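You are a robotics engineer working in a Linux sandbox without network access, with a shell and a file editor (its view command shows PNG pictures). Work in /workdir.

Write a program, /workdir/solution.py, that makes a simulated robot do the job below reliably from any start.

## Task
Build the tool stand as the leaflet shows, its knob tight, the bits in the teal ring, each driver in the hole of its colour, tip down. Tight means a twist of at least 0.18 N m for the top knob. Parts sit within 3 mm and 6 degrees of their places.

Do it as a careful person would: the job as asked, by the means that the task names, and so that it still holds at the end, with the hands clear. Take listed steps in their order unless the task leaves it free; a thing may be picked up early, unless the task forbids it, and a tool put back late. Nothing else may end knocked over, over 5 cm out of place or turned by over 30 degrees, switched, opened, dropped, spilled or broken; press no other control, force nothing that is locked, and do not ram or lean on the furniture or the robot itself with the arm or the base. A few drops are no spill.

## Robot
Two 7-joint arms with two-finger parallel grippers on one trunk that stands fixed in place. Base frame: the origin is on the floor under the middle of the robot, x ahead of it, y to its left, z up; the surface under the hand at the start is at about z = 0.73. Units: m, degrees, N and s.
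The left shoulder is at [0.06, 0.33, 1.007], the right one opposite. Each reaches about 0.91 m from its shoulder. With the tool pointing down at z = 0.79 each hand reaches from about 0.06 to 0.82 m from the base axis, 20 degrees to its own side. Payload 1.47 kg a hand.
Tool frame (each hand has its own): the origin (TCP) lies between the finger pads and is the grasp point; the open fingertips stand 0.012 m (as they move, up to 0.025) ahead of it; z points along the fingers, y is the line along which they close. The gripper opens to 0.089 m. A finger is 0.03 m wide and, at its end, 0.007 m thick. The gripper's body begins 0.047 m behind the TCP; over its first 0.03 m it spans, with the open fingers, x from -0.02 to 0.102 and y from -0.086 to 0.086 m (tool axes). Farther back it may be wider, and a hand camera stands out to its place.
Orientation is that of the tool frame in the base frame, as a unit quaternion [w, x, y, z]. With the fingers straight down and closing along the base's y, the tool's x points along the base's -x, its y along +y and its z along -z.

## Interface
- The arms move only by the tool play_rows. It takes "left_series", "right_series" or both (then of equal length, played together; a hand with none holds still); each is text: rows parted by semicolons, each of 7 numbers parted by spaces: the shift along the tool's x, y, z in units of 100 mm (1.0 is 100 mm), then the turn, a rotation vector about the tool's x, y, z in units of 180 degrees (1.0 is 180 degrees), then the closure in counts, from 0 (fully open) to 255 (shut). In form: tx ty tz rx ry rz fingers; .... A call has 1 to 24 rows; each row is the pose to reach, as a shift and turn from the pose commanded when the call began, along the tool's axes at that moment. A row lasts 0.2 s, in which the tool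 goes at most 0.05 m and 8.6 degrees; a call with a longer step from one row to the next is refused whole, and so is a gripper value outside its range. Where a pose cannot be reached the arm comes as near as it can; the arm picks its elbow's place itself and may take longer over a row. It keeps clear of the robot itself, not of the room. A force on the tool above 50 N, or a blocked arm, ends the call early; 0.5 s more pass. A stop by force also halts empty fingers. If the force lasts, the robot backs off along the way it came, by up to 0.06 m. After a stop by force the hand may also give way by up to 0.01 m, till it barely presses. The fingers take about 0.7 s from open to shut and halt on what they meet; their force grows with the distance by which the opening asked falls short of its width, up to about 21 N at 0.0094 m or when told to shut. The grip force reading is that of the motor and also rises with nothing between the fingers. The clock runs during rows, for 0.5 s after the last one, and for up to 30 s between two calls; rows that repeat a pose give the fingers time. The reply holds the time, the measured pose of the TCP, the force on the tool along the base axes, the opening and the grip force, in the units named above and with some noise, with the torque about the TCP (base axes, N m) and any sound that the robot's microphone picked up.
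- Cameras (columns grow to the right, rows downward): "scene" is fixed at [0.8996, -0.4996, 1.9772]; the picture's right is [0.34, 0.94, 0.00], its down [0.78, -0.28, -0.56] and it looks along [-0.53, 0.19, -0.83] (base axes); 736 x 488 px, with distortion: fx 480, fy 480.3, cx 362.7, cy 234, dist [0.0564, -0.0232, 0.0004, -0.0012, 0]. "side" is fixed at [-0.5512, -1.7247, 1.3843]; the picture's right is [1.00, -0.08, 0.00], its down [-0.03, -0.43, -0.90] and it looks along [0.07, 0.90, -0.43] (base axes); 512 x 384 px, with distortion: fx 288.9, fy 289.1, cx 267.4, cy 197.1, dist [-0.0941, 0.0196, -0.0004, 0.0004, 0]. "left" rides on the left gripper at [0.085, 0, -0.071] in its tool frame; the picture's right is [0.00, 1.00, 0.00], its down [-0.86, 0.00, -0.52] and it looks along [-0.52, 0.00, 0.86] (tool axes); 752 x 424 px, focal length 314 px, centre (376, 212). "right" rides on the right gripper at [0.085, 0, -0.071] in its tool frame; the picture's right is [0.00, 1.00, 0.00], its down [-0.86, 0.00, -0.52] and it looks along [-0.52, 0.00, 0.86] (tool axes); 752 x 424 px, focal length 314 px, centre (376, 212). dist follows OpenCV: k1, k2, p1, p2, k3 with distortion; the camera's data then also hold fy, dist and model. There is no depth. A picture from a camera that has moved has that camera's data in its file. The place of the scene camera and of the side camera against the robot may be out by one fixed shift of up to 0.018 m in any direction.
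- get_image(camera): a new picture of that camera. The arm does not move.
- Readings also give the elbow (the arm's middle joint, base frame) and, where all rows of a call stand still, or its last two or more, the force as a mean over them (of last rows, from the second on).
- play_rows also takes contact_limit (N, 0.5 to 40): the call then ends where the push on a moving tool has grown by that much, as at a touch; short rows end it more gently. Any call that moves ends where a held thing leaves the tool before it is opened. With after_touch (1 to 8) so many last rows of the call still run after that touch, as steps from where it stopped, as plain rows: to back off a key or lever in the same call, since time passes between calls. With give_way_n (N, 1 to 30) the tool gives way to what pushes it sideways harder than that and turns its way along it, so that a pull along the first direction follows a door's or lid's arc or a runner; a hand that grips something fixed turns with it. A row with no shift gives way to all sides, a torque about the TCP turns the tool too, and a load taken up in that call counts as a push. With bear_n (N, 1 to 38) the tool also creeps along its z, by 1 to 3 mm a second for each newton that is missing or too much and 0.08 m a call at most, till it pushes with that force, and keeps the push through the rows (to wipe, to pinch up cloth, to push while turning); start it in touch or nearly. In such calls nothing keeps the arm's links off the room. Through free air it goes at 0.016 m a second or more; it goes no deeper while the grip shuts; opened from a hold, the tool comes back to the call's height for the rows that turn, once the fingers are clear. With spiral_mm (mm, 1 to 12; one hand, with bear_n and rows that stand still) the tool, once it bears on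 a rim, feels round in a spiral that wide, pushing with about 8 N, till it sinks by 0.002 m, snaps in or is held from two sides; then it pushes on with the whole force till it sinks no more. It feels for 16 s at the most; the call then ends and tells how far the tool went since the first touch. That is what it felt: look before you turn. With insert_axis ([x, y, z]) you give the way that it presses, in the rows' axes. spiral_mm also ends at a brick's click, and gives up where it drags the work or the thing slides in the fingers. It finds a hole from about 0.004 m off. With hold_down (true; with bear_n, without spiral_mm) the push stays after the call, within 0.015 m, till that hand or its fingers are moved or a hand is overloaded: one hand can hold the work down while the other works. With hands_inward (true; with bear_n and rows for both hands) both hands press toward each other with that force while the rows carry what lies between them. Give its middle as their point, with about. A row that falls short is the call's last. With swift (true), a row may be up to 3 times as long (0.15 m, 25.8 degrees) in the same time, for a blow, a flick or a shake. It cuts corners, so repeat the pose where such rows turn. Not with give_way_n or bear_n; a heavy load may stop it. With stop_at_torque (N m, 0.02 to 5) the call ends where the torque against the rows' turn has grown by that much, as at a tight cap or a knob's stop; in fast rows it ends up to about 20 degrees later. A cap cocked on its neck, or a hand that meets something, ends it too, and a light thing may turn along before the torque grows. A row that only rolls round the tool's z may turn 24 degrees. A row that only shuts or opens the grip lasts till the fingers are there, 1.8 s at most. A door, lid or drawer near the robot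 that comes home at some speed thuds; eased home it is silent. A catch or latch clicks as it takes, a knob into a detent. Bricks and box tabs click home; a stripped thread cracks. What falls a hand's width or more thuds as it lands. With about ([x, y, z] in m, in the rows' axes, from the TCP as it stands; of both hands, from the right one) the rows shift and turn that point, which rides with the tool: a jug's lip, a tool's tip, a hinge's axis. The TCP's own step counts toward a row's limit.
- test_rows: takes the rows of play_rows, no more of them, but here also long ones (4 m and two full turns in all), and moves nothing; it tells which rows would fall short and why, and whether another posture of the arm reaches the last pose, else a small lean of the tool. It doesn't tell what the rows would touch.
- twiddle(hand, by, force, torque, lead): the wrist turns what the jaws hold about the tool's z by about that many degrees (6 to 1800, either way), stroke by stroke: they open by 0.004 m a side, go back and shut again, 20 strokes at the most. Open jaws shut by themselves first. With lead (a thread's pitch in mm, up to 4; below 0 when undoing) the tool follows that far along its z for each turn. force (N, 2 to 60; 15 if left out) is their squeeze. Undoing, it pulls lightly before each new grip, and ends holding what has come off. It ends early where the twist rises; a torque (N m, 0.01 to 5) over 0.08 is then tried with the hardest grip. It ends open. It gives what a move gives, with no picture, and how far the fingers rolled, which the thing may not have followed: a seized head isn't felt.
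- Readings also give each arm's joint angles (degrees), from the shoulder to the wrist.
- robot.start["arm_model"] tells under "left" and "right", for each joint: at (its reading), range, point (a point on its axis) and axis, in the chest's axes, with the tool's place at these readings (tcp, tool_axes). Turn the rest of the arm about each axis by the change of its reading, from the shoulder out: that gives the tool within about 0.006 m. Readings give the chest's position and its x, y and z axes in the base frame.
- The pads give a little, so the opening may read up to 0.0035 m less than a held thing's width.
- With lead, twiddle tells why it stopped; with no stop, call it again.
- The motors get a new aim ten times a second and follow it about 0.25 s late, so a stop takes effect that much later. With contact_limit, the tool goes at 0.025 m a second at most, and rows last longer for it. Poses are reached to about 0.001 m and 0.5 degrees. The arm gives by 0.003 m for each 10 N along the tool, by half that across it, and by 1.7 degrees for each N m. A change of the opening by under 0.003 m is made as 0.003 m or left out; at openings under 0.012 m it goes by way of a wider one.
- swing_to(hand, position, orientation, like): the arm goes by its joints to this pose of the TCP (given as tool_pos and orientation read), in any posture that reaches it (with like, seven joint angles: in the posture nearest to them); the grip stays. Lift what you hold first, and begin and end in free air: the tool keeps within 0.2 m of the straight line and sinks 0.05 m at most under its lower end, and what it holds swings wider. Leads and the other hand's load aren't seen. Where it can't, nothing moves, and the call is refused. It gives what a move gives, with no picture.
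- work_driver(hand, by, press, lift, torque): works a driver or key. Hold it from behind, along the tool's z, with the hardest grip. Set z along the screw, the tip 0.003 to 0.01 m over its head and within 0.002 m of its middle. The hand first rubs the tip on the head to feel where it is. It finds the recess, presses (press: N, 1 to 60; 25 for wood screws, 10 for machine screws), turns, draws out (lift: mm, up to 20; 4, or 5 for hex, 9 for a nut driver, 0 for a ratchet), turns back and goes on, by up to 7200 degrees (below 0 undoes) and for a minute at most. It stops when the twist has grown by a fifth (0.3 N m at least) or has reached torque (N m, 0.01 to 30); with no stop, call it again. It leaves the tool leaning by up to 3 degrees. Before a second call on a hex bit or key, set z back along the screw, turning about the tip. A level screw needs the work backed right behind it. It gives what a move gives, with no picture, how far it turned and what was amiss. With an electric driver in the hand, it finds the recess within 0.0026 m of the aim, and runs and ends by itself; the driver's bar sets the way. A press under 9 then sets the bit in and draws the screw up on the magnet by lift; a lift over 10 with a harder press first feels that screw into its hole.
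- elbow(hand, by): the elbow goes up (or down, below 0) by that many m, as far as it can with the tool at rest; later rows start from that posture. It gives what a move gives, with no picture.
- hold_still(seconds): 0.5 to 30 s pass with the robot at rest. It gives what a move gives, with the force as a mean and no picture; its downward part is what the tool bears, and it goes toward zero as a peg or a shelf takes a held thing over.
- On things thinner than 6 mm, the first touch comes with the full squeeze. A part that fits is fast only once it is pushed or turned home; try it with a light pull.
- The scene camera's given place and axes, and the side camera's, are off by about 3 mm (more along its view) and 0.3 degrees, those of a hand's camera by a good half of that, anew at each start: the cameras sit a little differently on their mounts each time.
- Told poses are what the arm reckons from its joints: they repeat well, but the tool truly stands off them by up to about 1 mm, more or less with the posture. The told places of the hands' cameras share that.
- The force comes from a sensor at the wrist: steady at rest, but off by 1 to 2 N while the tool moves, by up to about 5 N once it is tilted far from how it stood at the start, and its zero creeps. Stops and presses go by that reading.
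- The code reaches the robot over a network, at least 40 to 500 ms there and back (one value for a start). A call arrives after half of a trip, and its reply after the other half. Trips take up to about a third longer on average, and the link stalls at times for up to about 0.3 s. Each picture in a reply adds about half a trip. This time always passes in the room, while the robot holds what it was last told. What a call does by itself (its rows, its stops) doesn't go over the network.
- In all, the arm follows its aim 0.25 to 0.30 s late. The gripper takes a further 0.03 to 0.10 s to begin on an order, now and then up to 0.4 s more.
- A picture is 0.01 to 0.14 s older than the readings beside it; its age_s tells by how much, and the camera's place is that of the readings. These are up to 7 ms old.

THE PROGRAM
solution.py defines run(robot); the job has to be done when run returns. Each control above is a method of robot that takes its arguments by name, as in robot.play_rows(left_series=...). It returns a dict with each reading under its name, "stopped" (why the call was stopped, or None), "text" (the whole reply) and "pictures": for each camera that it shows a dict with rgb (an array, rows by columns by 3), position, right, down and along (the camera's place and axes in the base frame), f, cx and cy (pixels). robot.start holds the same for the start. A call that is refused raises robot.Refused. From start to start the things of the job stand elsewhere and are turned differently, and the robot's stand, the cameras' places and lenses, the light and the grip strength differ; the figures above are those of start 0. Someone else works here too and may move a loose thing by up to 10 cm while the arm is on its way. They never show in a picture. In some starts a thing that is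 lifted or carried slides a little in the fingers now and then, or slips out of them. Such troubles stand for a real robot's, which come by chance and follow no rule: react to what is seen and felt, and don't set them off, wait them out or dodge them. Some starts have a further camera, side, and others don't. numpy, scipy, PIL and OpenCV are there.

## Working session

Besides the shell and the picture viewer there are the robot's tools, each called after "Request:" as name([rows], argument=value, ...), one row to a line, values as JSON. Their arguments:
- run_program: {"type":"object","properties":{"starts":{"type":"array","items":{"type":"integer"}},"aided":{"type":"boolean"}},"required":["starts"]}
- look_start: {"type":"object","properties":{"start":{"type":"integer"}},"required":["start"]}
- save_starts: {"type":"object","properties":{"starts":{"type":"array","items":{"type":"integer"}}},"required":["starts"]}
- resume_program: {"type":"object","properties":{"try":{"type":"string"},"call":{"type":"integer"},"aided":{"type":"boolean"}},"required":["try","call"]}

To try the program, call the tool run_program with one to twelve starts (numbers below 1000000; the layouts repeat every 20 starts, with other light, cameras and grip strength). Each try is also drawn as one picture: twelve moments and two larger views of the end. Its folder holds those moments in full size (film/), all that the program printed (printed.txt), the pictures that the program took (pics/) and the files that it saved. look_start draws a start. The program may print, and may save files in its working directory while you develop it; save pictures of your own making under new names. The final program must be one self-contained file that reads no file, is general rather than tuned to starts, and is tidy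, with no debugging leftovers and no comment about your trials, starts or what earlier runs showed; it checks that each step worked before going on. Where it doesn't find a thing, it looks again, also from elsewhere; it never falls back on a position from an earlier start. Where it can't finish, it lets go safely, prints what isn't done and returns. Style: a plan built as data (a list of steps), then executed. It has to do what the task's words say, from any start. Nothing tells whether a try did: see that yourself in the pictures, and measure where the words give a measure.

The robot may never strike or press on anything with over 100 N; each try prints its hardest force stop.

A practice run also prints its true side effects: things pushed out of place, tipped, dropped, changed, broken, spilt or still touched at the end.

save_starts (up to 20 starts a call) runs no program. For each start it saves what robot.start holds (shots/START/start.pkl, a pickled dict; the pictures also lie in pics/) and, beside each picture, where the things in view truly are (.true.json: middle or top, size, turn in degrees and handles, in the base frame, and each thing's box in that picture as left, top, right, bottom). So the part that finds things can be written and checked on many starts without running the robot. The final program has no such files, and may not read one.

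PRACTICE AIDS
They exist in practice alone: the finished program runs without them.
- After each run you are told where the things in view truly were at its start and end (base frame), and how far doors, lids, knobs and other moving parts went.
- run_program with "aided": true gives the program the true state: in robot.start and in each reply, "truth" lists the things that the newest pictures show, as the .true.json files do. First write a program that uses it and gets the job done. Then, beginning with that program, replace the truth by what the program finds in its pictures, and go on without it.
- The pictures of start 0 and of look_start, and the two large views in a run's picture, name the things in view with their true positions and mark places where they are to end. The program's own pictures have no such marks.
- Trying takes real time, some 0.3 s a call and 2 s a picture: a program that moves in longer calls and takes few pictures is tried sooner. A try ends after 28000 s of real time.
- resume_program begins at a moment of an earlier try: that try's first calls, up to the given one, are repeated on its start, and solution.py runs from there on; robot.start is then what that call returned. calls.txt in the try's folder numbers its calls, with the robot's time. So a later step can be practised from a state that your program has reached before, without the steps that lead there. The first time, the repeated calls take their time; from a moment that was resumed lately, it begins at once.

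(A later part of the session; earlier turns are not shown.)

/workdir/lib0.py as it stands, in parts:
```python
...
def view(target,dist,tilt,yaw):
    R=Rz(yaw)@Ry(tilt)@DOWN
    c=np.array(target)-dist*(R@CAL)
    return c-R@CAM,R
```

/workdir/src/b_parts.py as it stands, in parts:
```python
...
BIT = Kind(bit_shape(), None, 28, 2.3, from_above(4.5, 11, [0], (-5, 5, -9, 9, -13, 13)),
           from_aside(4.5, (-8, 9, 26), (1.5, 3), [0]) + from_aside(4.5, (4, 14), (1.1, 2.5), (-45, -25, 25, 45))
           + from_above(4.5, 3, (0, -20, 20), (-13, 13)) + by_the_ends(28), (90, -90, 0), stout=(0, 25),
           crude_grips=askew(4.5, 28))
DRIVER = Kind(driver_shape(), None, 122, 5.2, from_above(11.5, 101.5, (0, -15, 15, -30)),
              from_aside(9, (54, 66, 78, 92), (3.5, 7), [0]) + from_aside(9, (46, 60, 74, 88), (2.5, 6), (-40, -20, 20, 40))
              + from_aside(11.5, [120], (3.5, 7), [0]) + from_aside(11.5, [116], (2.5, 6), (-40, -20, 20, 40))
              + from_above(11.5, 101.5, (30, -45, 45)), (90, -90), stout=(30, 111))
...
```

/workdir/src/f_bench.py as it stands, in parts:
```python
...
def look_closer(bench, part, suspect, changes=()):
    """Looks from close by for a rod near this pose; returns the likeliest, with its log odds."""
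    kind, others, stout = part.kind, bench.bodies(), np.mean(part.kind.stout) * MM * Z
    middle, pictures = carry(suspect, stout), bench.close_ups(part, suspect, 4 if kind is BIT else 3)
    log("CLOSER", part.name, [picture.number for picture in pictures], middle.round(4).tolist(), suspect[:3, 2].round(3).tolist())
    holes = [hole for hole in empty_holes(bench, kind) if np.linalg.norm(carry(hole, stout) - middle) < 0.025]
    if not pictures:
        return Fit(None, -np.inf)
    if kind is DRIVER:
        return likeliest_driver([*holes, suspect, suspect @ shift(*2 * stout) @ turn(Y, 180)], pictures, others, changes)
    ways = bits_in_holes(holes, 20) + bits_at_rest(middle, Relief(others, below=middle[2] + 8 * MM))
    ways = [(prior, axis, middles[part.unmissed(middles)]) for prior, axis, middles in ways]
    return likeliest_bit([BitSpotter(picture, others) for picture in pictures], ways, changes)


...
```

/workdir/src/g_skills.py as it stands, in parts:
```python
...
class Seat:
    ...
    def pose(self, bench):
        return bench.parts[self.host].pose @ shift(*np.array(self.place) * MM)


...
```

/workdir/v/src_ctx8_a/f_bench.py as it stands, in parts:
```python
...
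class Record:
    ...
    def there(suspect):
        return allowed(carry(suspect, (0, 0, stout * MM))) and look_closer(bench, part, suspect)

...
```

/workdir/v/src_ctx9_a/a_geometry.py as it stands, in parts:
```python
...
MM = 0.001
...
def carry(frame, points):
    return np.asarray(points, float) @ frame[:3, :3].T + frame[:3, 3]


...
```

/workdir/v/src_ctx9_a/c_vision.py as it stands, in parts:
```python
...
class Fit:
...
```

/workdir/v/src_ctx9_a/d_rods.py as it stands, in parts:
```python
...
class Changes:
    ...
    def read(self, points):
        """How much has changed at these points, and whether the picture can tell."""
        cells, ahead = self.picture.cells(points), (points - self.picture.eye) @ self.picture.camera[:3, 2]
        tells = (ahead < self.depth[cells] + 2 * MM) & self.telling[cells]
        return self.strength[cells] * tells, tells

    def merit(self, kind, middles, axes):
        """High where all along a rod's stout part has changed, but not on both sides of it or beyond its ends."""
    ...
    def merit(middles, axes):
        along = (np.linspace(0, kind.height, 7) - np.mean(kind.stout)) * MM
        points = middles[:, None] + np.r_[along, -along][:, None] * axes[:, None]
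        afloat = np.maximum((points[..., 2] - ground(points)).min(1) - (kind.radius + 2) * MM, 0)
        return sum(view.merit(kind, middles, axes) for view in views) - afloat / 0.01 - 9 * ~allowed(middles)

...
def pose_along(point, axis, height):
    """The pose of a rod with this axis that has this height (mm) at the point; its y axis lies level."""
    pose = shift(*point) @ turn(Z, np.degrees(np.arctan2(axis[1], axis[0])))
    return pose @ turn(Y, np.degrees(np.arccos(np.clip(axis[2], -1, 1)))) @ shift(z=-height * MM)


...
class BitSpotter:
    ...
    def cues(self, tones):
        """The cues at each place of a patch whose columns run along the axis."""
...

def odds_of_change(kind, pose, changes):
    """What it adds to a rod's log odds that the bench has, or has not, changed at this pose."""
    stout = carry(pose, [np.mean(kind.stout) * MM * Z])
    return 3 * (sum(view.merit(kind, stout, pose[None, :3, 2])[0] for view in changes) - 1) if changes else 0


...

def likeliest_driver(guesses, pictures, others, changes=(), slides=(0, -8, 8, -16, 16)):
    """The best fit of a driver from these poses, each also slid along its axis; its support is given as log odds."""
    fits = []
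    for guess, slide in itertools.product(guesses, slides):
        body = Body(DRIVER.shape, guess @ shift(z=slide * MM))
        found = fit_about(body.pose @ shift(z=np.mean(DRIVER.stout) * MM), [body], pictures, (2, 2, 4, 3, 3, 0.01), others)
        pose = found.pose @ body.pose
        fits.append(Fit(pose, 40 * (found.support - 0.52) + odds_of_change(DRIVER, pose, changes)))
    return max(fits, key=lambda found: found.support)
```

```bash
cd /workdir && python3 - <<'E'
def sub(p,a,b,new):
    s=open(p).read(); i=s.index(a); j=s.index(b,i) if b else i+len(a)
    open(p,'w').write(s[:i]+new+s[j:])
d='src/d_rods.py'; f='src/f_bench.py'
sub(d,'def odds_of_change(','def likeliest_driver(','''def odds_of_change(kind, middles, axis, changes):
    """What it adds to the log odds of rods with these middles that the bench has, or has not, changed there."""
    stouts = middles + (np.mean(kind.stout) - kind.height / 2) * MM * axis
    merits = sum(view.merit(kind, stouts, np.tile(axis, (len(stouts), 1))) for view in changes)
    return np.maximum(7 * (merits - 1), -4) if changes else np.zeros(len(stouts))


def likeliest_bit(spotters, ways, changes=(), suspect=None):
    """The best of these ways for a bit to be, with its log odds. A clear change at the suspect outweighs poor cues."""
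    fits = [Fit(None, -np.inf)]
    for prior, axis, middles in ways:
        if len(middles) and spotters:
            odds = sum(spotter.odds(axis, middles) for spotter in spotters)
            if changes:
                likely = (odds > odds.max() - 2) | (np.linalg.norm(middles - suspect, axis=1) < 5 * MM)
                middles, odds = middles[likely], odds[likely]
                odds = np.maximum(odds, odds / 5) + odds_of_change(BIT, middles, axis, changes)
            fits.append(Fit(pose_along(middles[odds.argmax()], axis, BIT.height / 2), prior + odds.max()))
    return max(fits, key=lambda found: found.support)


''')
sub(d,'        fits.append(Fit(pose, 40 * (found.support - 0.52) + odds_of_change(DRIVER, pose, changes)))',None,'''        change = odds_of_change(DRIVER, carry(pose, [DRIVER.height / 2 * MM * Z]), pose[:3, 2], changes)[0]
        fits.append(Fit(pose, 40 * (found.support - 0.52) + change))''')
sub(f,'ways, changes)',None,'ways, changes, middle)')
E
grep -n "def fit_about" -A48 src/c_vision.py
```

```text
184:def fit_about(frame, bodies, pictures, doubt, others=()):
185-    """Fits bodies as one, with the doubt along this frame's axes, and from farther off if they are not met at once.
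186-
187-    The result's pose is the change that takes them to where they are seen.
188-    """
189-    group = Group(bodies, frame)
190-
191-    def better(best, start):
192-        found = fit(group, start, pictures, doubt, others)
193-        return found if found.support > best.support + 0.08 else best
194-
195-    best, centre = fit(group, frame, pictures, doubt, others), frame
196-    for _ in range(2):
197-        if best.support < 0.65:
198-            for axis, sign in itertools.product(np.flatnonzero(np.array(doubt) > 1), (-2, 2)):
199-                best = better(best, nudged(centre, np.eye(6)[axis] * sign * doubt[axis] * (MM if axis < 3 else np.pi / 180)))
200-            best = better(best, best.pose)
201-            centre = best.pose
202-    log("  fit", [getattr(b, "name", "") for b in bodies][:1], (step_between(frame, best.pose) * SC).round(1), round(best.support, 2), best.points)
203-    return Fit(best.pose @ inverse(frame), best.support, best.points)
204-
205-
206-def measure_mount(shots):
207-    """The camera's true place on the hand, from where the open fingers show in these pictures."""
208-    outline, found = open_finger_outline(), []
209-    for shot in shots:
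210-        picture = Picture(shot, CAMERA_MOUNT, FULL_OPENING)
211-        picture.blockers = []
212-        starts = [picture.tool @ shift(0, side, 0) @ shift(*ahead * CAMERA_MOUNT[:3, 2])
213-                  for side in (-1.5 * MM, 1.5 * MM) for ahead in (-4 * MM, 0, 4 * MM)]
214-        best = max((fit(outline, start, [picture], (5, 5, 5, 0.01, 0.01, 0.01), reaches=(6, 4, 2, 1, 1))
215-                    for start in starts), key=lambda result: result.support)
216-        if best.support > 0.8:
217-            found.append(step_between(best.pose, picture.tool))
218-    return nudged(np.eye(4), np.median(found, 0)) @ CAMERA_MOUNT if found else CAMERA_MOUNT
219-
220-
221-def colour_match(colours, wanted):
222-    """1 for the wanted colour, toward 0 for others; glare and shade are allowed for."""
223-    wanted = np.array(wanted)
224-    leeway = np.r_[0.15 + 0.7 * np.abs(wanted[:2]), 0.6 + 0.4 * np.abs(wanted[:2]).max()]
225-    return np.exp(-0.5 * np.sum(((colours - wanted) / leeway) ** 2, -1))
226-
227-
228-def tint(kind, spots, picture):
229-    """How well the twelve best of these spots have a kind's colour; a polished face may glare."""
230-    return np.median(np.sort(colour_match(picture.colours(spots), kind.colour))[..., -12:], -1)
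231-
232-
```

```bash
cd /workdir && wc -l src/*.py && cat build.py && cat devhook.py && ls
```

```text
   231 src/a_geometry.py
   280 src/b_parts.py
   280 src/c_vision.py
   223 src/d_rods.py
   152 src/e_arm.py
   620 src/f_bench.py
   558 src/g_skills.py
   239 src/h_plan.py
  2583 total
import glob,sys,re
s=''.join(open(f).read() for f in sorted(glob.glob('/workdir/src/[a-z]_*.py')))
if 'final' in sys.argv:
    s=''.join(l for l in s.splitlines(True) if not l.strip().startswith('log('))
else:
    s+=open('/workdir/devhook.py').read()
    for a in sys.argv[1:]: s+='\n'+open(a).read()
open('/workdir/solution.py','w').write(s); compile(s,'solution.py','exec')


# ================= development hook
import os as _os, pickle as _pk, time as _time, traceback as _tb
SC = np.array([1e3] * 3 + [57.3] * 3)
np.set_printoptions(suppress=True, precision=2, linewidth=200)
_f = open("log.txt", "w")
def log(*a):
    if a != (None,): _print(*a, file=_f, flush=True)
_NAMES = {"teal ring": "bit ring", "knob": "top knob"}
class _Rec:
    def __init__(s, r):
        s.r, s.start, s.Refused, s.n, s.last, s.move = r, r.start, r.Refused, globals().get("OFFSET", 0), r.start, globals().get("OFFSET", 0)
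        if "left" not in r.start.get("pictures", {}):
            s.start = dict(r.start, pictures={c: r.get_image(camera=c)["pictures"][c] for c in ("left", "right")}); s.n += 2
    def __getattr__(s, name):
        def call(**kw):
            s.n += 1
            try: rep = getattr(s.r, name)(**kw)
            except s.Refused as e:
                log(f"   #{s.n} REFUSED {name} {str(e)[:200]}"); raise
            if name == "get_image":
                c = kw["camera"]
                p = dict(rep["pictures"][c]); p["rgb"] = cv2.imencode(".png", p["rgb"])[1]
                a = _B[0].arms[c == "right"]
                _pk.dump({"pic": p, "opening": s.last.get(c + "_opening"), "mount": a.mount, "side": c,
                          "truth": rep.get("truth"), "world": {b.name: (b.pose, b.state) for b in _B[0].parts.values()},
                          "colours": {b.name: b.colour for b in _B[0].parts.values()}, "hold": a.hold, "load": a.load and a.load.name}, open(f"p{s.n:03d}.pkl", "wb"))
                extra = ""
                for q in _B[0].parts.values():
                    if q.state == "lost" and q.slot is None and q.pose is not None:
                        extra += "".join(f" TRUE {t['centre']} tilt {t['tilt']}" for t in rep.get("truth") or [] if _NAMES.get(q.name, q.name) == t["name"])
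                if a.load is not None and rep.get("truth"):
                    T = a.pose @ a.hold; mid = carry(T, (0, 0, a.load.kind.height / 2 * MM))
                    word = _NAMES.get(a.load.name, {"bit": "spare bit", "dri": "driver"}.get(a.load.name[:3], a.load.name))
                    ts = [t for t in rep["truth"] if word in t["name"]]
                    if ts:
                        t = min(ts, key=lambda t: np.linalg.norm(t["centre"] - mid)); d = (t["centre"] - mid) @ a.pose[:3, :3] / MM
                        extra = f"TRUE-held(tool) {d.round(1)} tilt {t['tilt']} mine {lean_of(T):.0f} dyaw {wrapped(t['yaw'] + 90 - yaw_of(T)):.0f}"
                for q in _B[0].in_state("lost", "loose"):
                    if q.kind.stout and rep.get("truth"):
                        known = [b.middle for b in _B[0].bodies(q)]
                        for t in rep["truth"]:
                            if ("spare" if q.kind is BIT else "driver") in t["name"] and min(np.linalg.norm(k - t["centre"]) for k in known) > 0.006:
                                extra += f" TRUE {t['centre']} tilt {t['tilt']} yaw {t['yaw']}"
                log(f"   #{s.n} pic {c}", extra)
            elif name != "test_rows":
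                s.last, s.move = rep, s.n
                h = kw.get("hand") or ("left" if "left_series" in kw else "right")
                extra = [l for l in rep["text"].split("\n") if not l.startswith(("time", "left_", "right_", "chest", "stopped")) and "joints allow" not in l]
                rows = kw.get(h + "_series", "").count(";") + 1
                stop = (rep["stopped"] or "").replace("the force on the tool changed by as much as was asked", "CONTACT").split("; the commanded")[0]
                log(f"   #{s.n} t{rep['time']:.0f} {name[:4]}{rows} {h[0]} {rep[h+'_tool_pos']} o{rep[h+'_opening']} F{rep[h+'_wrist_force']} J{[round(j) for j in rep[h+'_joint angles']]}", stop, *extra)
            else:
                if "fall short" in rep["text"]: log(f"   #{s.n} test", rep["text"][:200])
            return rep
        return call
_B = []
def dump(bench):
    d = {"arms": [({k: v for k, v in vars(a).items() if k in ("mount", "closure", "bias", "hold")}, a.load and a.load.name, a.grip and vars(a.grip)) for a in bench.arms],
         "more": {b.name: {k: v for k, v in vars(b).items() if k not in ("shape", "kind", "tried")} for b in bench.parts.values()},
         "holes": bench.hole_colours, "leaflet": bench.leaflet.pose, "dir": _os.getcwd(),
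         "stand_place": bench.stand_place, "records": {kind is BIT: ([(a.side, p) for a, p in r.views], {k: (p.source, p.number) for k, p in r.pictures.items()}, {q.name: p for q, p in r.poses.items()}) for kind, r in bench.records.items()}}
    _pk.dump(d, open(f"s{bench.robot.move:03d}.pkl", "wb")); log(f"   state s{bench.robot.move:03d}")
def restore(bench, f):
    d = _pk.load(open("/workdir/runs/" + f, "rb"))
    for n, v in d["more"].items():
        vars(getattr(bench, n) if n in ("base", "rack") else bench.parts[n]).update(v)
    for a, (v, load, seen) in zip(bench.arms, d["arms"]):
        vars(a).update(v); a.load = load and bench.parts[load]; a.grip = seen and Grip(**seen)
        a.read(bench.robot.start)
    bench.hole_colours = d["holes"]; bench.leaflet.pose = d.get("leaflet")
    if bench.post is not None: bench.ground = ground_round(bench.post, bench.leaflet.pose if bench.leaflet.pose is not None else shift(*bench.post + 0.125 * X))
    bench.stand_place = d.get("stand_place")
    for isbit, (v, pics, poses) in d.get("records", {True: d["record"]} if d.get("record") else {}).items():
        P = {}
        for k, (src, n) in pics.items():
            src = src or f.split("/")[0]
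            e = _pk.load(open(f"/workdir/runs/{src}/p{n:03d}.pkl", "rb"))
            P[k] = Picture(dict(e["pic"], rgb=cv2.imdecode(e["pic"]["rgb"], 1)), e["mount"], e["opening"]); P[k].source, P[k].number = src, n
        bench.records[BIT if isbit else DRIVER] = Record([(bench.arms[a == "right"], p) for a, p in v], P, {bench.parts[n]: p for n, p in poses.items()})
_look = Arm.look
def _look2(s):
    p = _look(s); p.number, p.source = s.robot.n, None
    return p
Arm.look = _look2
_init = Bench.__init__
def _init2(s, r):
    _init(s, r); _B.append(s)
    if globals().get("STATE"): restore(s, STATE)
Bench.__init__ = _init2
_run = run
_print = print
def print(*a, **k):
    _print(*a, **k); log("PRINT", *a)
def run(robot):
    t = _time.time(); c = _time.process_time()
    try:
        _run(_Rec(robot))
    except Exception:
        log(_tb.format_exc()); _print(_tb.format_exc()[-600:])
    log("real", round(_time.time() - t), "cpu", round(_time.process_time() - c))
ML3.npy
build.py
cal1.py
cal2.py
dev.py
devhook.py
fl.sh
lg.sh
lib0.py
mont.py
o1
o2
pics
runs
shots
sm.sh
solution.py
src
start0
t1.py
t_cal.py
t_cal2.py
t_det.py
tools.py
v
x1.py
x2.py
x3.py
```

```bash
cd /workdir && cat src/h_plan.py src/f_bench.py
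```

```text
# ---------------------------------------------------------------- the steps

def survey(bench, step):
    if bench.base.pose is None or bench.rack.pose is None:
        find_fixtures(bench)
    find_leaflet(bench)
    find_loose(bench)


def is_in_place(bench, part, seat):
    """Finds the part if it is lost; it may have fallen into its seat."""
    if part.state in ("lost", "stuck"):
        find_again(bench, part)
        if part.is_at(seat.pose(bench)):
            part.pose, part.state = seat.pose(bench), "placed"
    return part.state == "placed"


def stack(bench, step):
    part = bench.parts[step.part]
    if not is_in_place(bench, part, step.seat):
        check_placed(bench, insert(bench, part, step.seat, "placed"), part, step.seat)


def screw_on(bench, step):
    """The knob meets its thread some way above its seat, and is tight only if it has run all the way down."""
    part, seat = bench.parts[step.part], step.seat
    arm, home = bring(bench, part, seat)
    if lower(arm, home, seat.depth) > KNOB_THREAD + 1.3:
        feel_round(arm, 3)
    check_hold(bench, arm)
    if abs(gap_over(arm, home) - KNOB_THREAD) > 3:
        raise withdraw(bench, arm, home, seat, "did not meet its thread")
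    tight = any(gap_over(arm, home) > -4 and twist(bench, arm, 900, KNOB_TORQUE) for _ in range(6))
    if not tight or gap_over(arm, home) > seat.slack:
        unscrew(bench, arm)
        raise withdraw(bench, arm, home, seat, "did not come tight on its seat")
    let_go(arm, "placed")
    part.pose = seat.pose(bench)
    bench.track_stand([bench.look(arm)])


def read_hole_colours(bench, step):
    disc = bench.parts["colour disc"]
    rings = [carry(disc.pose, np.c_[polar(8.1, np.arange(0, 360, 15)) + hole, np.full(24, 6)] * MM) for hole in DRIVER_HOLES]
    place = disc.pose[:3, 3]
    bench.hole_colours = bench.read_colours([lambda picture, ring=ring: ring for ring in rings],
                                            bench.views_of(place, 0.12, bench.nearest_arms(place)))


def handle_spots(driver, picture):
    """Points of a driver's handle that face the camera."""
    axis = carry(driver.pose, np.outer(np.arange(66, 108, 2), Z) * MM)
    return axis + 4.6 * MM * unit((picture.eye - axis) * (1, 1, 0))


def read_driver_colours(bench, step):
    drivers = [part for part in bench.parts.values() if part.kind is DRIVER]

    def pictures():
        place = np.mean([driver.pose[:3, 3] for driver in drivers], 0) + 0.08 * Z
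        for picture in bench.views_of(place - 0.05 * X, 0.12, bench.nearest_arms(place), (15, 50, 100)):
            bench.track_rack(picture)
            yield picture

    for driver, name in zip(drivers, bench.read_colours([partial(handle_spots, driver) for driver in drivers], pictures())):
        driver.colour = name


def note_bench(bench, step):
    record_bench(bench, step.part)


def part_for(bench, step):
    """A step names its part, or else the hole whose colour the part has."""
    if step.part in bench.parts:
        return bench.parts[step.part]
    return next(part for part in bench.parts.values() if part.colour == bench.hole_colours[step.part])


def fit_bit(bench, step):
    bit = part_for(bench, step)
    if not is_in_place(bench, bit, step.seat):
        insert_bit(bench, bit, step.seat)
    if bit.may_lean:
        true_up(bench, bit)
    return_stand(bench)


def fit_driver(bench, step):
    """A driver is put in the stand only straight from the rack, which sets it true in the fingers."""
    driver = part_for(bench, step)
    if not is_in_place(bench, driver, step.seat):
        if driver.state != "racked":
            insert(bench, driver, Seat("rack", tuple(driver.slot[:3, 3] / MM), 48, 20), "racked")
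        insert(bench, driver, step.seat, "placed")
        if not is_in_place(bench, driver, step.seat):
            raise Mishap(f"the {driver.name} did not go home")
    return_stand(bench)


def look_over(bench, kind):
    """The rods of this kind that were put in the stand, and pictures of them from several sides."""
    rods = [part for part in bench.in_state("placed") if part.kind is kind]
    tops = np.array([carry(rod.pose, 0.7 * kind.height * MM * Z) + 5 * MM * way for rod in rods for way in (X, -X, Y, -Y)])
    views = bench.choose_views(tops, [tops.mean(0)], 4, bench.airspace(), bench.bodies()) if rods else []
    pictures = list(bench.visit(views).values())
    bench.track_stand(pictures)
    log("INSPECT", [picture.number for picture in pictures])
    return rods, pictures


def inspect_bits(bench, step):
    """A bit that is not clearly seen upright in its hole is felt for."""
    bits, pictures = look_over(bench, BIT)
    for bit in bits:
        found = likeliest_bit([BitSpotter(picture, bench.bodies(bit)) for picture in pictures], bits_in_holes([bit.pose], 4))
        log("   ", bit.name, round(found.support))
        if found.support < 2:
            true_up(bench, bit)


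def inspect_drivers(bench, step):
    """A driver that is not seen in its hole counts as lost, so that its step is done again."""
    drivers, pictures = look_over(bench, DRIVER)
    for driver in drivers:
        found = likeliest_driver([driver.pose], pictures, bench.bodies(driver), slides=(0, 5))
        log("   ", driver.name, round(found.support), ((carry(found.pose, 61 * MM * Z) - driver.middle) / MM).round(1).tolist())
        if found.support < -1 or not driver.is_at(found.pose):
            driver.state = "lost"


# ---------------------------------------------------------------- the plan

TRIES, ROUNDS = 6, 3


@dataclass(frozen=True, eq=False)
class Step:
    """The steps that follow can go on without one that may wait."""
    text: str
    action: callable
    part: object = None
    seat: Seat = None
    may_wait: bool = False


def on_post(height):
    return Seat("base", (0, 0, BASE_TOP + height), STUD_TOP - BASE_TOP - height)


PLAN = [
    Step("find the parts", survey),
    Step("put the well disc on the post", stack, "well disc", on_post(0)),
    Step("put the spacer tube on the post", stack, "spacer tube", on_post(28)),
    Step("put the colour disc on the post", stack, "colour disc", on_post(58)),
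    Step("read the colours of the holes", read_hole_colours),
    Step("put the teal ring on the post", stack, "teal ring", on_post(80)),
    Step("screw the knob tight", screw_on, "knob", Seat("teal ring", (0, 0, 22), 8)),
    Step("read the colours of the drivers", read_driver_colours),
    Step("note how the bench looks before the bits", note_bench, BIT),
    *[Step(f"put bit {6 - k} in the teal ring", fit_bit, f"bit {6 - k}",
           Seat("teal ring", (*BIT_HOLES[hole], BIT_SEAT), 6), may_wait=True)
      for k, hole in enumerate((1, 0, 2, 5, 3, 4))],
    Step("see that the bits stand in the teal ring", inspect_bits, may_wait=True),
    Step("note how the bench looks before the drivers", note_bench, DRIVER),
    *[Step(f"put the matching driver in hole {hole + 1}", fit_driver, hole,
           Seat("colour disc", (*DRIVER_HOLES[hole], DRIVER_SEAT), 60), may_wait=True)
      for hole in (1, 2, 0, 3, 7, 4, 6, 5)],
    Step("see that the drivers stand in their holes", inspect_drivers, may_wait=True),
]


def recover(bench):
    """Notes what has left a hand, and takes empty hands up from the work."""
    for arm in bench.arms:
        if arm.load is not None and not arm.still_holds:
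            part, arm.load = arm.load, None
            part.pose, part.state = arm.pose @ arm.hold, "lost"
        if arm.load is None and not bench.resting(arm):
            bench.back_out(arm)
            arm.move(raised(arm.pose, 0.04), stride=0.01)


def tidy_up(bench):
    """Puts down what is still held, where no room is found for it on whatever is below, and puts the stand back."""
    for arm in bench.arms:
        try:
            if arm.load is not None:
                put_down(bench, arm)
        except Mishap:
            arm.move(raised(arm.pose, TABLE - arm.pose[2, 3]), stride=4 * MM, contact_limit=4)
            let_go(arm, "lost")
    try:
        return_stand(bench)
    except Mishap as mishap:
        print(mishap)
        recover(bench)


def attempt(bench, step):
    log("==", step.text)
    log(dump(bench))
    for _ in range(TRIES):
        try:
            step.action(bench, step)
            return True
        except (Mishap, bench.robot.Refused) as mishap:
            print(f"{step.text}: {mishap}")
            recover(bench)
    tidy_up(bench)
    return False


def next_step(steps, failures):
    """The first of these steps; if that may wait, the one of its sort that has failed least."""
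    alike = itertools.takewhile(lambda step: step.action is steps[0].action, steps)
    return min(alike, key=lambda step: failures[step] * step.may_wait)


def run(robot):
    def undone():
        return [step for step in PLAN if step not in done or step.seat and part_for(bench, step).state != "placed"]

    bench, done, failures = Bench(robot), set(), Counter()
    while steps := [step for step in undone() if failures[step] < ROUNDS or not step.may_wait]:
        step = next_step(steps, failures)
        if failures[step] == ROUNDS:
            break
        if attempt(bench, step):
            done.add(step)
        else:
            failures[step] += 1
    for arm in bench.arms:
        bench.rest(arm)
    for step in undone():
        print("not done:", step.text)


# ---------------------------------------------------------------- room to move

class Relief:
    """All that stands on the ground and begins below some height. What stays above it can come and go straight up."""
    CELL, CORNER, SIZE = 2 * MM, np.array([0.0, -0.8]), (500, 800)

    def __init__(self, bodies, ground=TABLE, below=np.inf):
        self.ground, self.solids, self.widened = np.full(self.SIZE, ground, np.float32), [], {}
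        for body in bodies:
            for (normals, offsets), corners in zip(body.shape.solids, body.shape.corners):
                normals = normals @ body.pose[:3, :3].T
                scale = np.where(normals[:, 2] > 0.95, 10, 1)
                self.solids.append((carry(body.pose, corners), normals.T * scale, (offsets + normals @ body.pose[:3, 3]) * scale))
        self.solids = sorted((solid for solid in self.solids if solid[0][:, 2].min() < below), key=lambda solid: solid[0][:, 2].max())
        self.bounds = np.reshape([(corners.min(0), corners.max(0)) for corners, _, _ in self.solids], (-1, 2, 3))
        heights = np.zeros(self.SIZE, np.float32)
        for corners, _, _ in self.solids:
            cv2.fillConvexPoly(heights, cv2.convexHull(np.int32(np.c_[self.cells(corners)[::-1]])), float(corners[:, 2].max()))
        self.heights = np.maximum(heights, self.ground)

    def cells(self, points):
        index = np.clip(np.round((points[..., :2] - self.CORNER) / self.CELL).astype(int), 0, np.array(self.SIZE) - 1)
        return index[..., 0], index[..., 1]

    def under(self, points, margin=0.0):
        """The height of the tallest thing within a margin of each point; with a margin below 0, of the lowest."""
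        count = round(margin / self.CELL)
        if count not in self.widened:
            disc = cv2.getStructuringElement(cv2.MORPH_ELLIPSE, (2 * abs(count) + 1,) * 2)
            self.widened[count] = (cv2.erode if count < 0 else cv2.dilate)(self.heights, disc)
        return self.widened[count][self.cells(points)]

    def with_stray(self, kind):
        """Makes room for a bit or driver that may stand or lean anywhere."""
        length = kind.height * MM
        spread = cv2.dilate(self.heights, np.ones((1 + int(length / 2 / self.CELL),) * 2))
        self.heights, self.widened = np.maximum(self.heights, np.minimum(spread + 0.8 * length, TABLE + 0.2)), {}
        return self

    def room(self, points):
        """How far the bare table reaches round each point."""
        bare = np.uint8(self.heights < TABLE + MM)
        return cv2.distanceTransform(bare, cv2.DIST_L2, 5)[self.cells(points)] * self.CELL

    def shortfall(self, points, margin=0.0):
        """How far these points must rise to clear all that stands within a margin of them."""
        return float(np.max(self.under(points, margin) - points[:, 2]))

    def clearance(self, points, limit=0.024):
        """How near these points come to anything, up to a limit; height over a level face counts tenfold."""
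        points = points[self.under(points, limit) + limit / 10 > points[:, 2]]
        if len(points):
            limit = min(limit, 10 * np.min(points[:, 2] - self.ground[self.cells(points)]))
            lows, highs = self.bounds[:, 0] - limit, self.bounds[:, 1] + limit
            for k in np.flatnonzero(np.all((lows < points.max(0)) & (highs > points.min(0)), 1)):
                if limit > 0:
                    near, (_, normals, offsets) = points[np.all((points > lows[k]) & (points < highs[k]), 1)], self.solids[k]
                    limit = (near @ normals - offsets).max(1).min(initial=limit)
        return limit

    def crowding(self, points):
        """0 with room all round, more where it is tight, infinite where the points would touch."""
        clearance = self.clearance(points)
        return 0.024 / max(clearance, MM) - 1 if clearance > 0 else np.inf

    def way_out(self, points, directions, least=0.0):
        """The shortest shift in one of these directions after which the points can go straight up, or None."""
        for distance in np.arange(4 * MM, 0.12, 4 * MM):
            directions = [way for way in directions if self.clearance(points + distance * way, MM) > 0]
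            for way in directions:
                if distance >= least and self.shortfall(points + distance * way) < 0:
                    return distance * way
        return None


def ground_round(post, leaflet):
    """The heights of the table, of the things beside the mat, and of the leaflet, which leans back from its foot."""
    x, y = (Relief.CORNER[k] + Relief.CELL * np.arange(Relief.SIZE[k]) for k in (0, 1))
    beside = np.select([np.abs(y - post[1]) > 0.52, np.abs(y - post[1]) > 0.40], [0.105, 0.035])
    foot = leaflet[0, 3] + leaflet[0, 1] / leaflet[1, 1] * np.clip(y - leaflet[1, 3], -0.21, 0.21) - 3 * MM
    return TABLE + np.maximum(beside, np.clip(np.tan(np.radians(LEAFLET_SLOPE)) * (x[:, None] - foot), 0, 0.3))


def within_a_row(a, b):
    step = step_between(a, b)
    return np.linalg.norm(step[:3]) < 0.036 and np.degrees(np.linalg.norm(step[3:])) < 8.1


def route(arm, start, end, wound, relief, points):
    """Poses from start to end: straight up, over whatever is or may come in the way, straight down."""
    def clear_height(pose):
        placed = carry(pose, points)
        return pose[2, 3] + max(0, relief.shortfall(placed, 12 * MM) + 0.012, TABLE + 0.04 - placed[:, 2].min())

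    way = [start] + between(start, end, arm.sweep(start, end, wound), stride=0.01, twist=4)
    needed = np.array([clear_height(pose) for pose in way])
    needed = np.maximum(needed, np.maximum(np.r_[needed[1:], 0], np.r_[0, needed[:-1]]))
< truncated lines 339-605 >
            for part, member in zip(stand, group.members):
                part.pose = pose @ member.pose
        if not all(self.track_stand(pictures, (*RESTING[:5], 6)) for _ in range(2)):
            raise Mishap("the stand is not clearly seen")

    def read_colours(self, spots, pictures):
        """Names eight colours; each of the spots gives the points of its colour for a picture."""
        samples = [[] for _ in spots]
        for picture in pictures:
            for found, place in zip(samples, spots):
                points = place(picture)
                points = points[picture.shows(points, self.bodies())]
                found += list(picture.colours(points)) if len(points) else []
            if all(len(found) >= 12 for found in samples):
                log("colours", name_colours([np.median(found, 0) for found in samples]))
                return name_colours([np.median(found, 0) for found in samples])
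        raise Mishap("not all colours can be seen")


# ---------------------------------------------------------------- finding the parts

def judge(kind, pose, pictures, doubt, others):
    """Fits a thing from this pose; the support of the result also counts its colour."""
    pose = fit(kind.shape, pose, pictures, doubt, others, reaches=(3, 1.5), turning=False).pose
    if kind.keyed:
        pose = best_turn(kind.shape, pose, pictures, others)
    found = fit(kind.shape, pose, pictures, doubt, others, reaches=(3, 2, 1, 1))
    match = max(tint(kind, carry(found.pose, kind.shape.spots), picture) for picture in pictures)
    return Fit(found.pose, found.support * (0.5 + 0.5 * match) * min(1, found.points / 50), found.points)


def spot(bench, part, picture, places, rests, state):
    """Looks for a thing that stands at one of these places of the table in one of these rests."""
    kind, others, best = part.kind, bench.bodies(part), Fit(None, 0.62)
    for other in others:
        if other.kind is not RACK and other.slot is None and kind is not LEAFLET:
            places = places[np.linalg.norm(places - other.pose[:3, 3], axis=1) > 0.8 * (other.kind.radius + kind.radius) * MM]
    suspects = [found for rest in rests for found in search(kind, [rest], np.zeros(len(places), int), places, picture)]
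    for _, pose in sorted(suspects, key=lambda suspect: -suspect[0])[:3]:
        doubt = (4, 4, 4, 3, 0.1, 2) if kind is LEAFLET else (4, 4, 0.5, 0.1, 0.1, 4)
        best = max(best, judge(kind, pose, [picture], doubt, others), key=lambda found: found.support)
    log("spot", part.name, round(best.support, 2), None if best.pose is None else (best.pose[:3, 3] / MM, round(yaw_of(best.pose))))
    if best.pose is not None:
        part.pose, part.state = best.pose, state


def find_fixtures(bench):
    """Measures how the cameras sit on the hands, and finds the base and the rack."""
    shots = {arm: [arm.first_shot] for arm in bench.arms}
    places = grid((0, 0), (0.25, 0.75), (-0.45, 0.35), 3 * MM)
    for arm in bench.arms:
        arm.set_opening(FULL_OPENING)
        arm.move(raised(arm.pose, max(0, 1.04 - arm.pose[2, 3])))
        arm.swing(tool_at((0.36, 0.3 * arm.sense, 1.05), 15 * arm.sense))
    for x, y, tilt, spread in ((0.38, 0.2, 12, 0), (0.30, 0.15, 15, 16), (0.46, 0.15, 5, 40)):
        pictures = []
        for arm in bench.arms:
            arm.move(tool_at((x, y * arm.sense, 1.03), 0, tilt))
            shots[arm].append(arm.shoot())
            arm.mount = measure_mount(shots[arm])
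            pictures.append(Picture(shots[arm][-1], arm.mount, arm.opening).balance((0.5, 0.0)))
        for fixture, picture in itertools.product((bench.base, bench.rack), pictures[::-1]):
            if fixture.pose is None:
                spot(bench, fixture, picture, places, [turn(Z, yaw) for yaw in range(-spread, spread + 1, 8)], "fixed")
        if bench.base.pose is not None and bench.rack.pose is not None:
            return bench.fill_rack()
    raise Mishap("the base or the rack was not found")


def find_leaflet(bench):
    """The leaflet stands behind the mat; unless it is seen, the hands keep to the mat."""
    places = grid(bench.post, (0.1, 0.26), (-0.15, 0.15), 3 * MM)
    rests = [turn(Z, yaw) @ turn(Y, -LEAFLET_SLOPE) for yaw in range(-28, 29, 4)]
    bench.ground = ground_round(bench.post, shift(*bench.post + MAT[0][1] * X))
    for arm, x, y in zip(bench.arms[::-1] * 2, (-0.08, -0.08, -0.13, -0.13), (-0.08, 0.0, -0.16, 0.08)):
        bench.travel(arm, tool_at(bench.post + (x, y, 0.25), 0, -15), FULL_OPENING)
        spot(bench, bench.leaflet, bench.look(arm), places, rests, "fixed")
        if bench.leaflet.pose is not None:
            bench.ground = ground_round(bench.post, bench.leaflet.pose)
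            return


def find_loose(bench):
    """Looks from one place after another until all the loose parts are found."""
    wanted, places = [bench.parts[name] for name in LOOSE_PARTS], grid(bench.post, (-0.25, 0.2), (-0.40, 0.40), 3 * MM)
    for picture in bench.overviews():
        for part in wanted:
            if part.pose is None:
                spot(bench, part, picture, places, [np.eye(4)], "loose")
        if all(part.pose is not None for part in wanted):
            return


def rests_of(kind):
    """Families of ways in which a part may lie: on either end, level or propped up, or on its side."""
    propped = [np.eye(4)] + [turn(np.r_[polar(1, toward), 0], lean) for lean in (8, 16, 26) for toward in range(0, 360, 30)]
    families = [[rest @ turn(Y, lean) for rest in propped] for lean in (0, 180)]
    families += [[turn(Z, yaw) @ turn(Y, 90)] for yaw in range(0, 360, 20) if 90 in kind.leans]
    return [[rest @ shift(z=-kind.height / 2 * MM) for rest in family] for family in families]


def suspects_of(bench, part, pictures, places, guesses=()):
    """The fits to these pictures of a part that lies anyhow at one of these places or hangs on the post, the best first.

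    A disc with its hub up also passes for one with its hub down, but not the other way round.
    """
    kind, others = part.kind, bench.bodies(part)
    ground, on_post = Relief(others).under, bench.post + np.outer(np.arange(BASE_TOP, STUD_TOP, 2) * MM, Z)
    trials = [(rests, *settle(kind, rests, places, ground)) for rests in rests_of(kind)]
    trials.append(([np.eye(4)], np.zeros(len(on_post), int), on_post))
    suspects = [found for trial in trials for picture in pictures for found in search(kind, *trial, picture)[:2]]
    poses = [*guesses, *(pose for _, pose in sorted(suspects, key=lambda suspect: -suspect[0])[:10])]
    fits = [judge(kind, pose, pictures, ANYHOW, others) for pose in poses]
    if fits:
        over = shift(z=kind.shape.rods[0][4] if kind.keyed else kind.height * MM) @ turn(Y, 180)
        fits.append(judge(kind, max(fits, key=lambda found: found.support).pose @ over, pictures, ANYHOW, others))
    return sorted(fits, key=lambda found: -found.support - 0.04 * kind.keyed * found.pose[2, 2])


def come_to_rest(part, pose, relief):
    """Notes where a part lies, made level and set on the ground where it nearly is."""
    if part.kind is SPACER and lean_of(pose) > 90:
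        pose = pose @ shift(z=SPACER.height * MM) @ turn(Y, 180)
    part.pose, part.state = pose, "loose"
    lean = lean_of(pose)
    if min(lean, 180 - lean) < 4:
        level = turn(unit(np.cross(pose[:3, 2], Z)), wrapped(lean, 180))
        part.pose = shift(*part.middle) @ level @ shift(*-part.middle) @ pose
    below = relief.under(part.points) - part.points[:, 2]
    sunk = below[below < 4 * MM].max(initial=-np.inf)
    part.pose = raised(part.pose, sunk if sunk > -3 * MM else 0)


def find_moved(bench, part):
    """Looks round the place where a loose part was last, then all over the bench, and checks each suspect from close by."""
    near = [] if part.pose is None else [np.r_[part.middle[:2], TABLE]]
    pictures = (picture for place in near for picture in bench.views_of(place, 0.22, bench.nearest_arms(place)[:1]))
    for picture in itertools.chain(pictures, bench.overviews()):
        for suspect in suspects_of(bench, part, [picture], grid(bench.post, (-0.25, 0.22), (-0.42, 0.42), 3 * MM))[:2]:
            middle = carry(suspect.pose, (0, 0, part.kind.height / 2 * MM))
            log("suspect", round(suspect.support, 2), middle / MM, suspect.pose[:3, 2])
            if suspect.support > 0.45 and part.unmissed(middle):
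                close_ups = bench.close_ups(part, suspect.pose, 3)
                places = grid(middle, (-0.04, 0.04), (-0.04, 0.04), 2 * MM)
                for found in suspects_of(bench, part, close_ups, places, [suspect.pose])[:1] if close_ups else []:
                    log("found", round(found.support, 2), carry(found.pose, (0, 0, part.kind.height / 2 * MM)) / MM, found.pose[:3, 2])
                    if found.support > 0.5:
                        return come_to_rest(part, found.pose, bench.relief(part))
                part.misses += [middle] * 2
    part.misses.clear()
    raise Mishap(f"the {part.name} is nowhere to be seen")


@dataclass
class Record:
    """Pictures of the bench, with the views that they were taken from and the poses that the things had."""
    views: list
    pictures: dict
    poses: dict


def record_bench(bench, kind):
    """Takes the pictures against which a rod of this kind will show if it falls."""
    middle = (bench.post + bench.rack.pose[:3, 3]) / 2
    targets = np.r_[grid(middle, (-0.1, 0.13), (-0.2, 0.2), 0.016), grid(middle, (-0.22, 0.2), (-0.3, 0.4), 0.035)]
    rim = np.c_[polar(0.052, np.arange(0, 360, 12)), np.zeros(30)]
    targets = np.concatenate([targets + 4 * MM * Z] + [bench.post + rim * scale + height * Z for scale, height in
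                                                       ((1, 0.03), (1, 0.085), (0.6, 0.085), (0.6, 0.11))])
    aims = [bench.post + 0.05 * Z, middle, bench.rack.pose[:3, 3] + 0.03 * X]
    views = bench.choose_views(targets, aims, 8, bench.relief().with_stray(kind), bench.bodies())
    bench.records[kind] = Record(views, bench.visit(views), {part: part.pose for part in bench.bodies()})


def changes_for(bench, part):
    record = bench.records[part.kind]
    pictures = bench.visit(record.views)
    moved = [Body(thing.shape, pose) for thing, before in record.poses.items()
             if thing.state == "lost" or distance_between(before, thing.pose) > 5 * MM
             for pose in [before] + [thing.pose] * (thing.state != "lost")]
    log("CHANGES", part.name, {k: picture.number for k, picture in pictures.items()}, {k: picture.number for k, picture in record.pictures.items()})
    return [Changes(picture, record.pictures[k], bench.bodies(), moved, part) for k, picture in pictures.items() if k in record.pictures]


def empty_holes(bench, kind):
    """The poses of a bit or driver in those holes of the rack and the stand that have none."""
    host, places, height = ("teal ring", BIT_HOLES, BIT_SEAT) if kind is BIT else ("colour disc", DRIVER_HOLES, DRIVER_SEAT)
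    holes = [bench.parts[host].pose @ shift(*np.array([*place, height]) * MM) for place in places]
    holes += [bench.rack.pose @ part.slot for part in bench.parts.values() if part.kind is kind]
    return [hole for hole in holes if all(distance_between(hole, part.pose) > 5 * MM for part in bench.bodies())]


def look_closer(bench, part, suspect, changes=()):
    """Looks from close by for a rod near this pose; returns the likeliest, with its log odds."""
    kind, others, stout = part.kind, bench.bodies(), np.mean(part.kind.stout) * MM * Z
    middle, pictures = carry(suspect, stout), bench.close_ups(part, suspect, 4 if kind is BIT else 3)
    log("CLOSER", part.name, [picture.number for picture in pictures], middle.round(4).tolist(), suspect[:3, 2].round(3).tolist())
    holes = [hole for hole in empty_holes(bench, kind) if np.linalg.norm(carry(hole, stout) - middle) < 0.025]
    if not pictures:
        return Fit(None, -np.inf)
    if kind is DRIVER:
        return likeliest_driver([*holes, suspect, suspect @ shift(*2 * stout) @ turn(Y, 180)], pictures, others, changes)
    ways = bits_in_holes(holes, 20) + bits_at_rest(middle, Relief(others, below=middle[2] + 8 * MM))
    ways = [(prior, axis, middles[part.unmissed(middles)]) for prior, axis, middles in ways]
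    return likeliest_bit([BitSpotter(picture, others) for picture in pictures], ways, changes, middle)


def sightings(bench, part):
    """Looks for a bit or driver where it may have stayed, then by what has changed on the bench, and in its slot."""
    def allowed(points):
        return part.unmissed(points, seen) & np.all(np.abs(points[..., :2] - bench.post[:2] + (0.08, 0)) < (0.28, 0.5), -1)

    relief, holes, seen = Relief(bench.bodies()), empty_holes(bench, part.kind), []
    below = [hole for hole in holes if np.linalg.norm((hole - part.pose)[:2, 3]) < 12 * MM]
    for suspect in below[:1] or [part.pose] * int(relief.shortfall(part.points) > -8 * MM):
        yield look_closer(bench, part, suspect)
    changes, slots = changes_for(bench, part), [] if below else [bench.rack.pose @ part.slot]
    for _ in range(4):
        merit, middle, axis = search_rod(part.kind, changes, lambda points: relief.under(points, 2 * MM), allowed)
        log("suspect", round(merit, 2), None if middle is None else (middle / MM).round(), axis)
        if slots and (merit < 1.5 or seen):
            yield look_closer(bench, part, slots.pop())
        if merit > 0.3:
            seen.append(middle)
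            yield look_closer(bench, part, pose_along(middle, axis, np.mean(part.kind.stout)), changes)


def find_fallen(bench, part):
    """Takes the first sure sighting of a bit or driver, or else the best that is not too poor to try."""
    best = Fit(None, -2)
    for found in sightings(bench, part):
        log("found", round(found.support, 1), None if found.pose is None else (carry(found.pose, part.kind.height / 2 * MM * Z) / MM, found.pose[:3, 2]))
        if found.support > best.support and part.unmissed(carry(found.pose, part.kind.height / 2 * MM * Z)):
            best = found
        if best.support > 5:
            break
    if best.pose is None:
        part.misses.clear()
        raise Mishap(f"the {part.name} is nowhere to be seen")
    part.pose, part.state = best.pose, "loose"
    if part.kind is DRIVER and lean_of(part.pose) > 45:
        come_to_rest(part, best.pose, Relief(bench.bodies(part), below=part.points[:, 2].max()))


def find_again(bench, part):
    """Finds a part that is lost or stuck. A rod that stands in the rack counts as racked, in whichever slot."""
    part.state = "lost"
    if not part.kind.is_rod:
        return find_moved(bench, part)
    find_fallen(bench, part)
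    part.may_lean = part.kind is BIT
    for other in bench.parts.values():
        if other.kind is part.kind and part.is_at(bench.rack.pose @ other.slot, 4.5):
            part.slot, other.slot, part.state = other.slot, part.slot, "racked"
            return bench.fill_rack()
```

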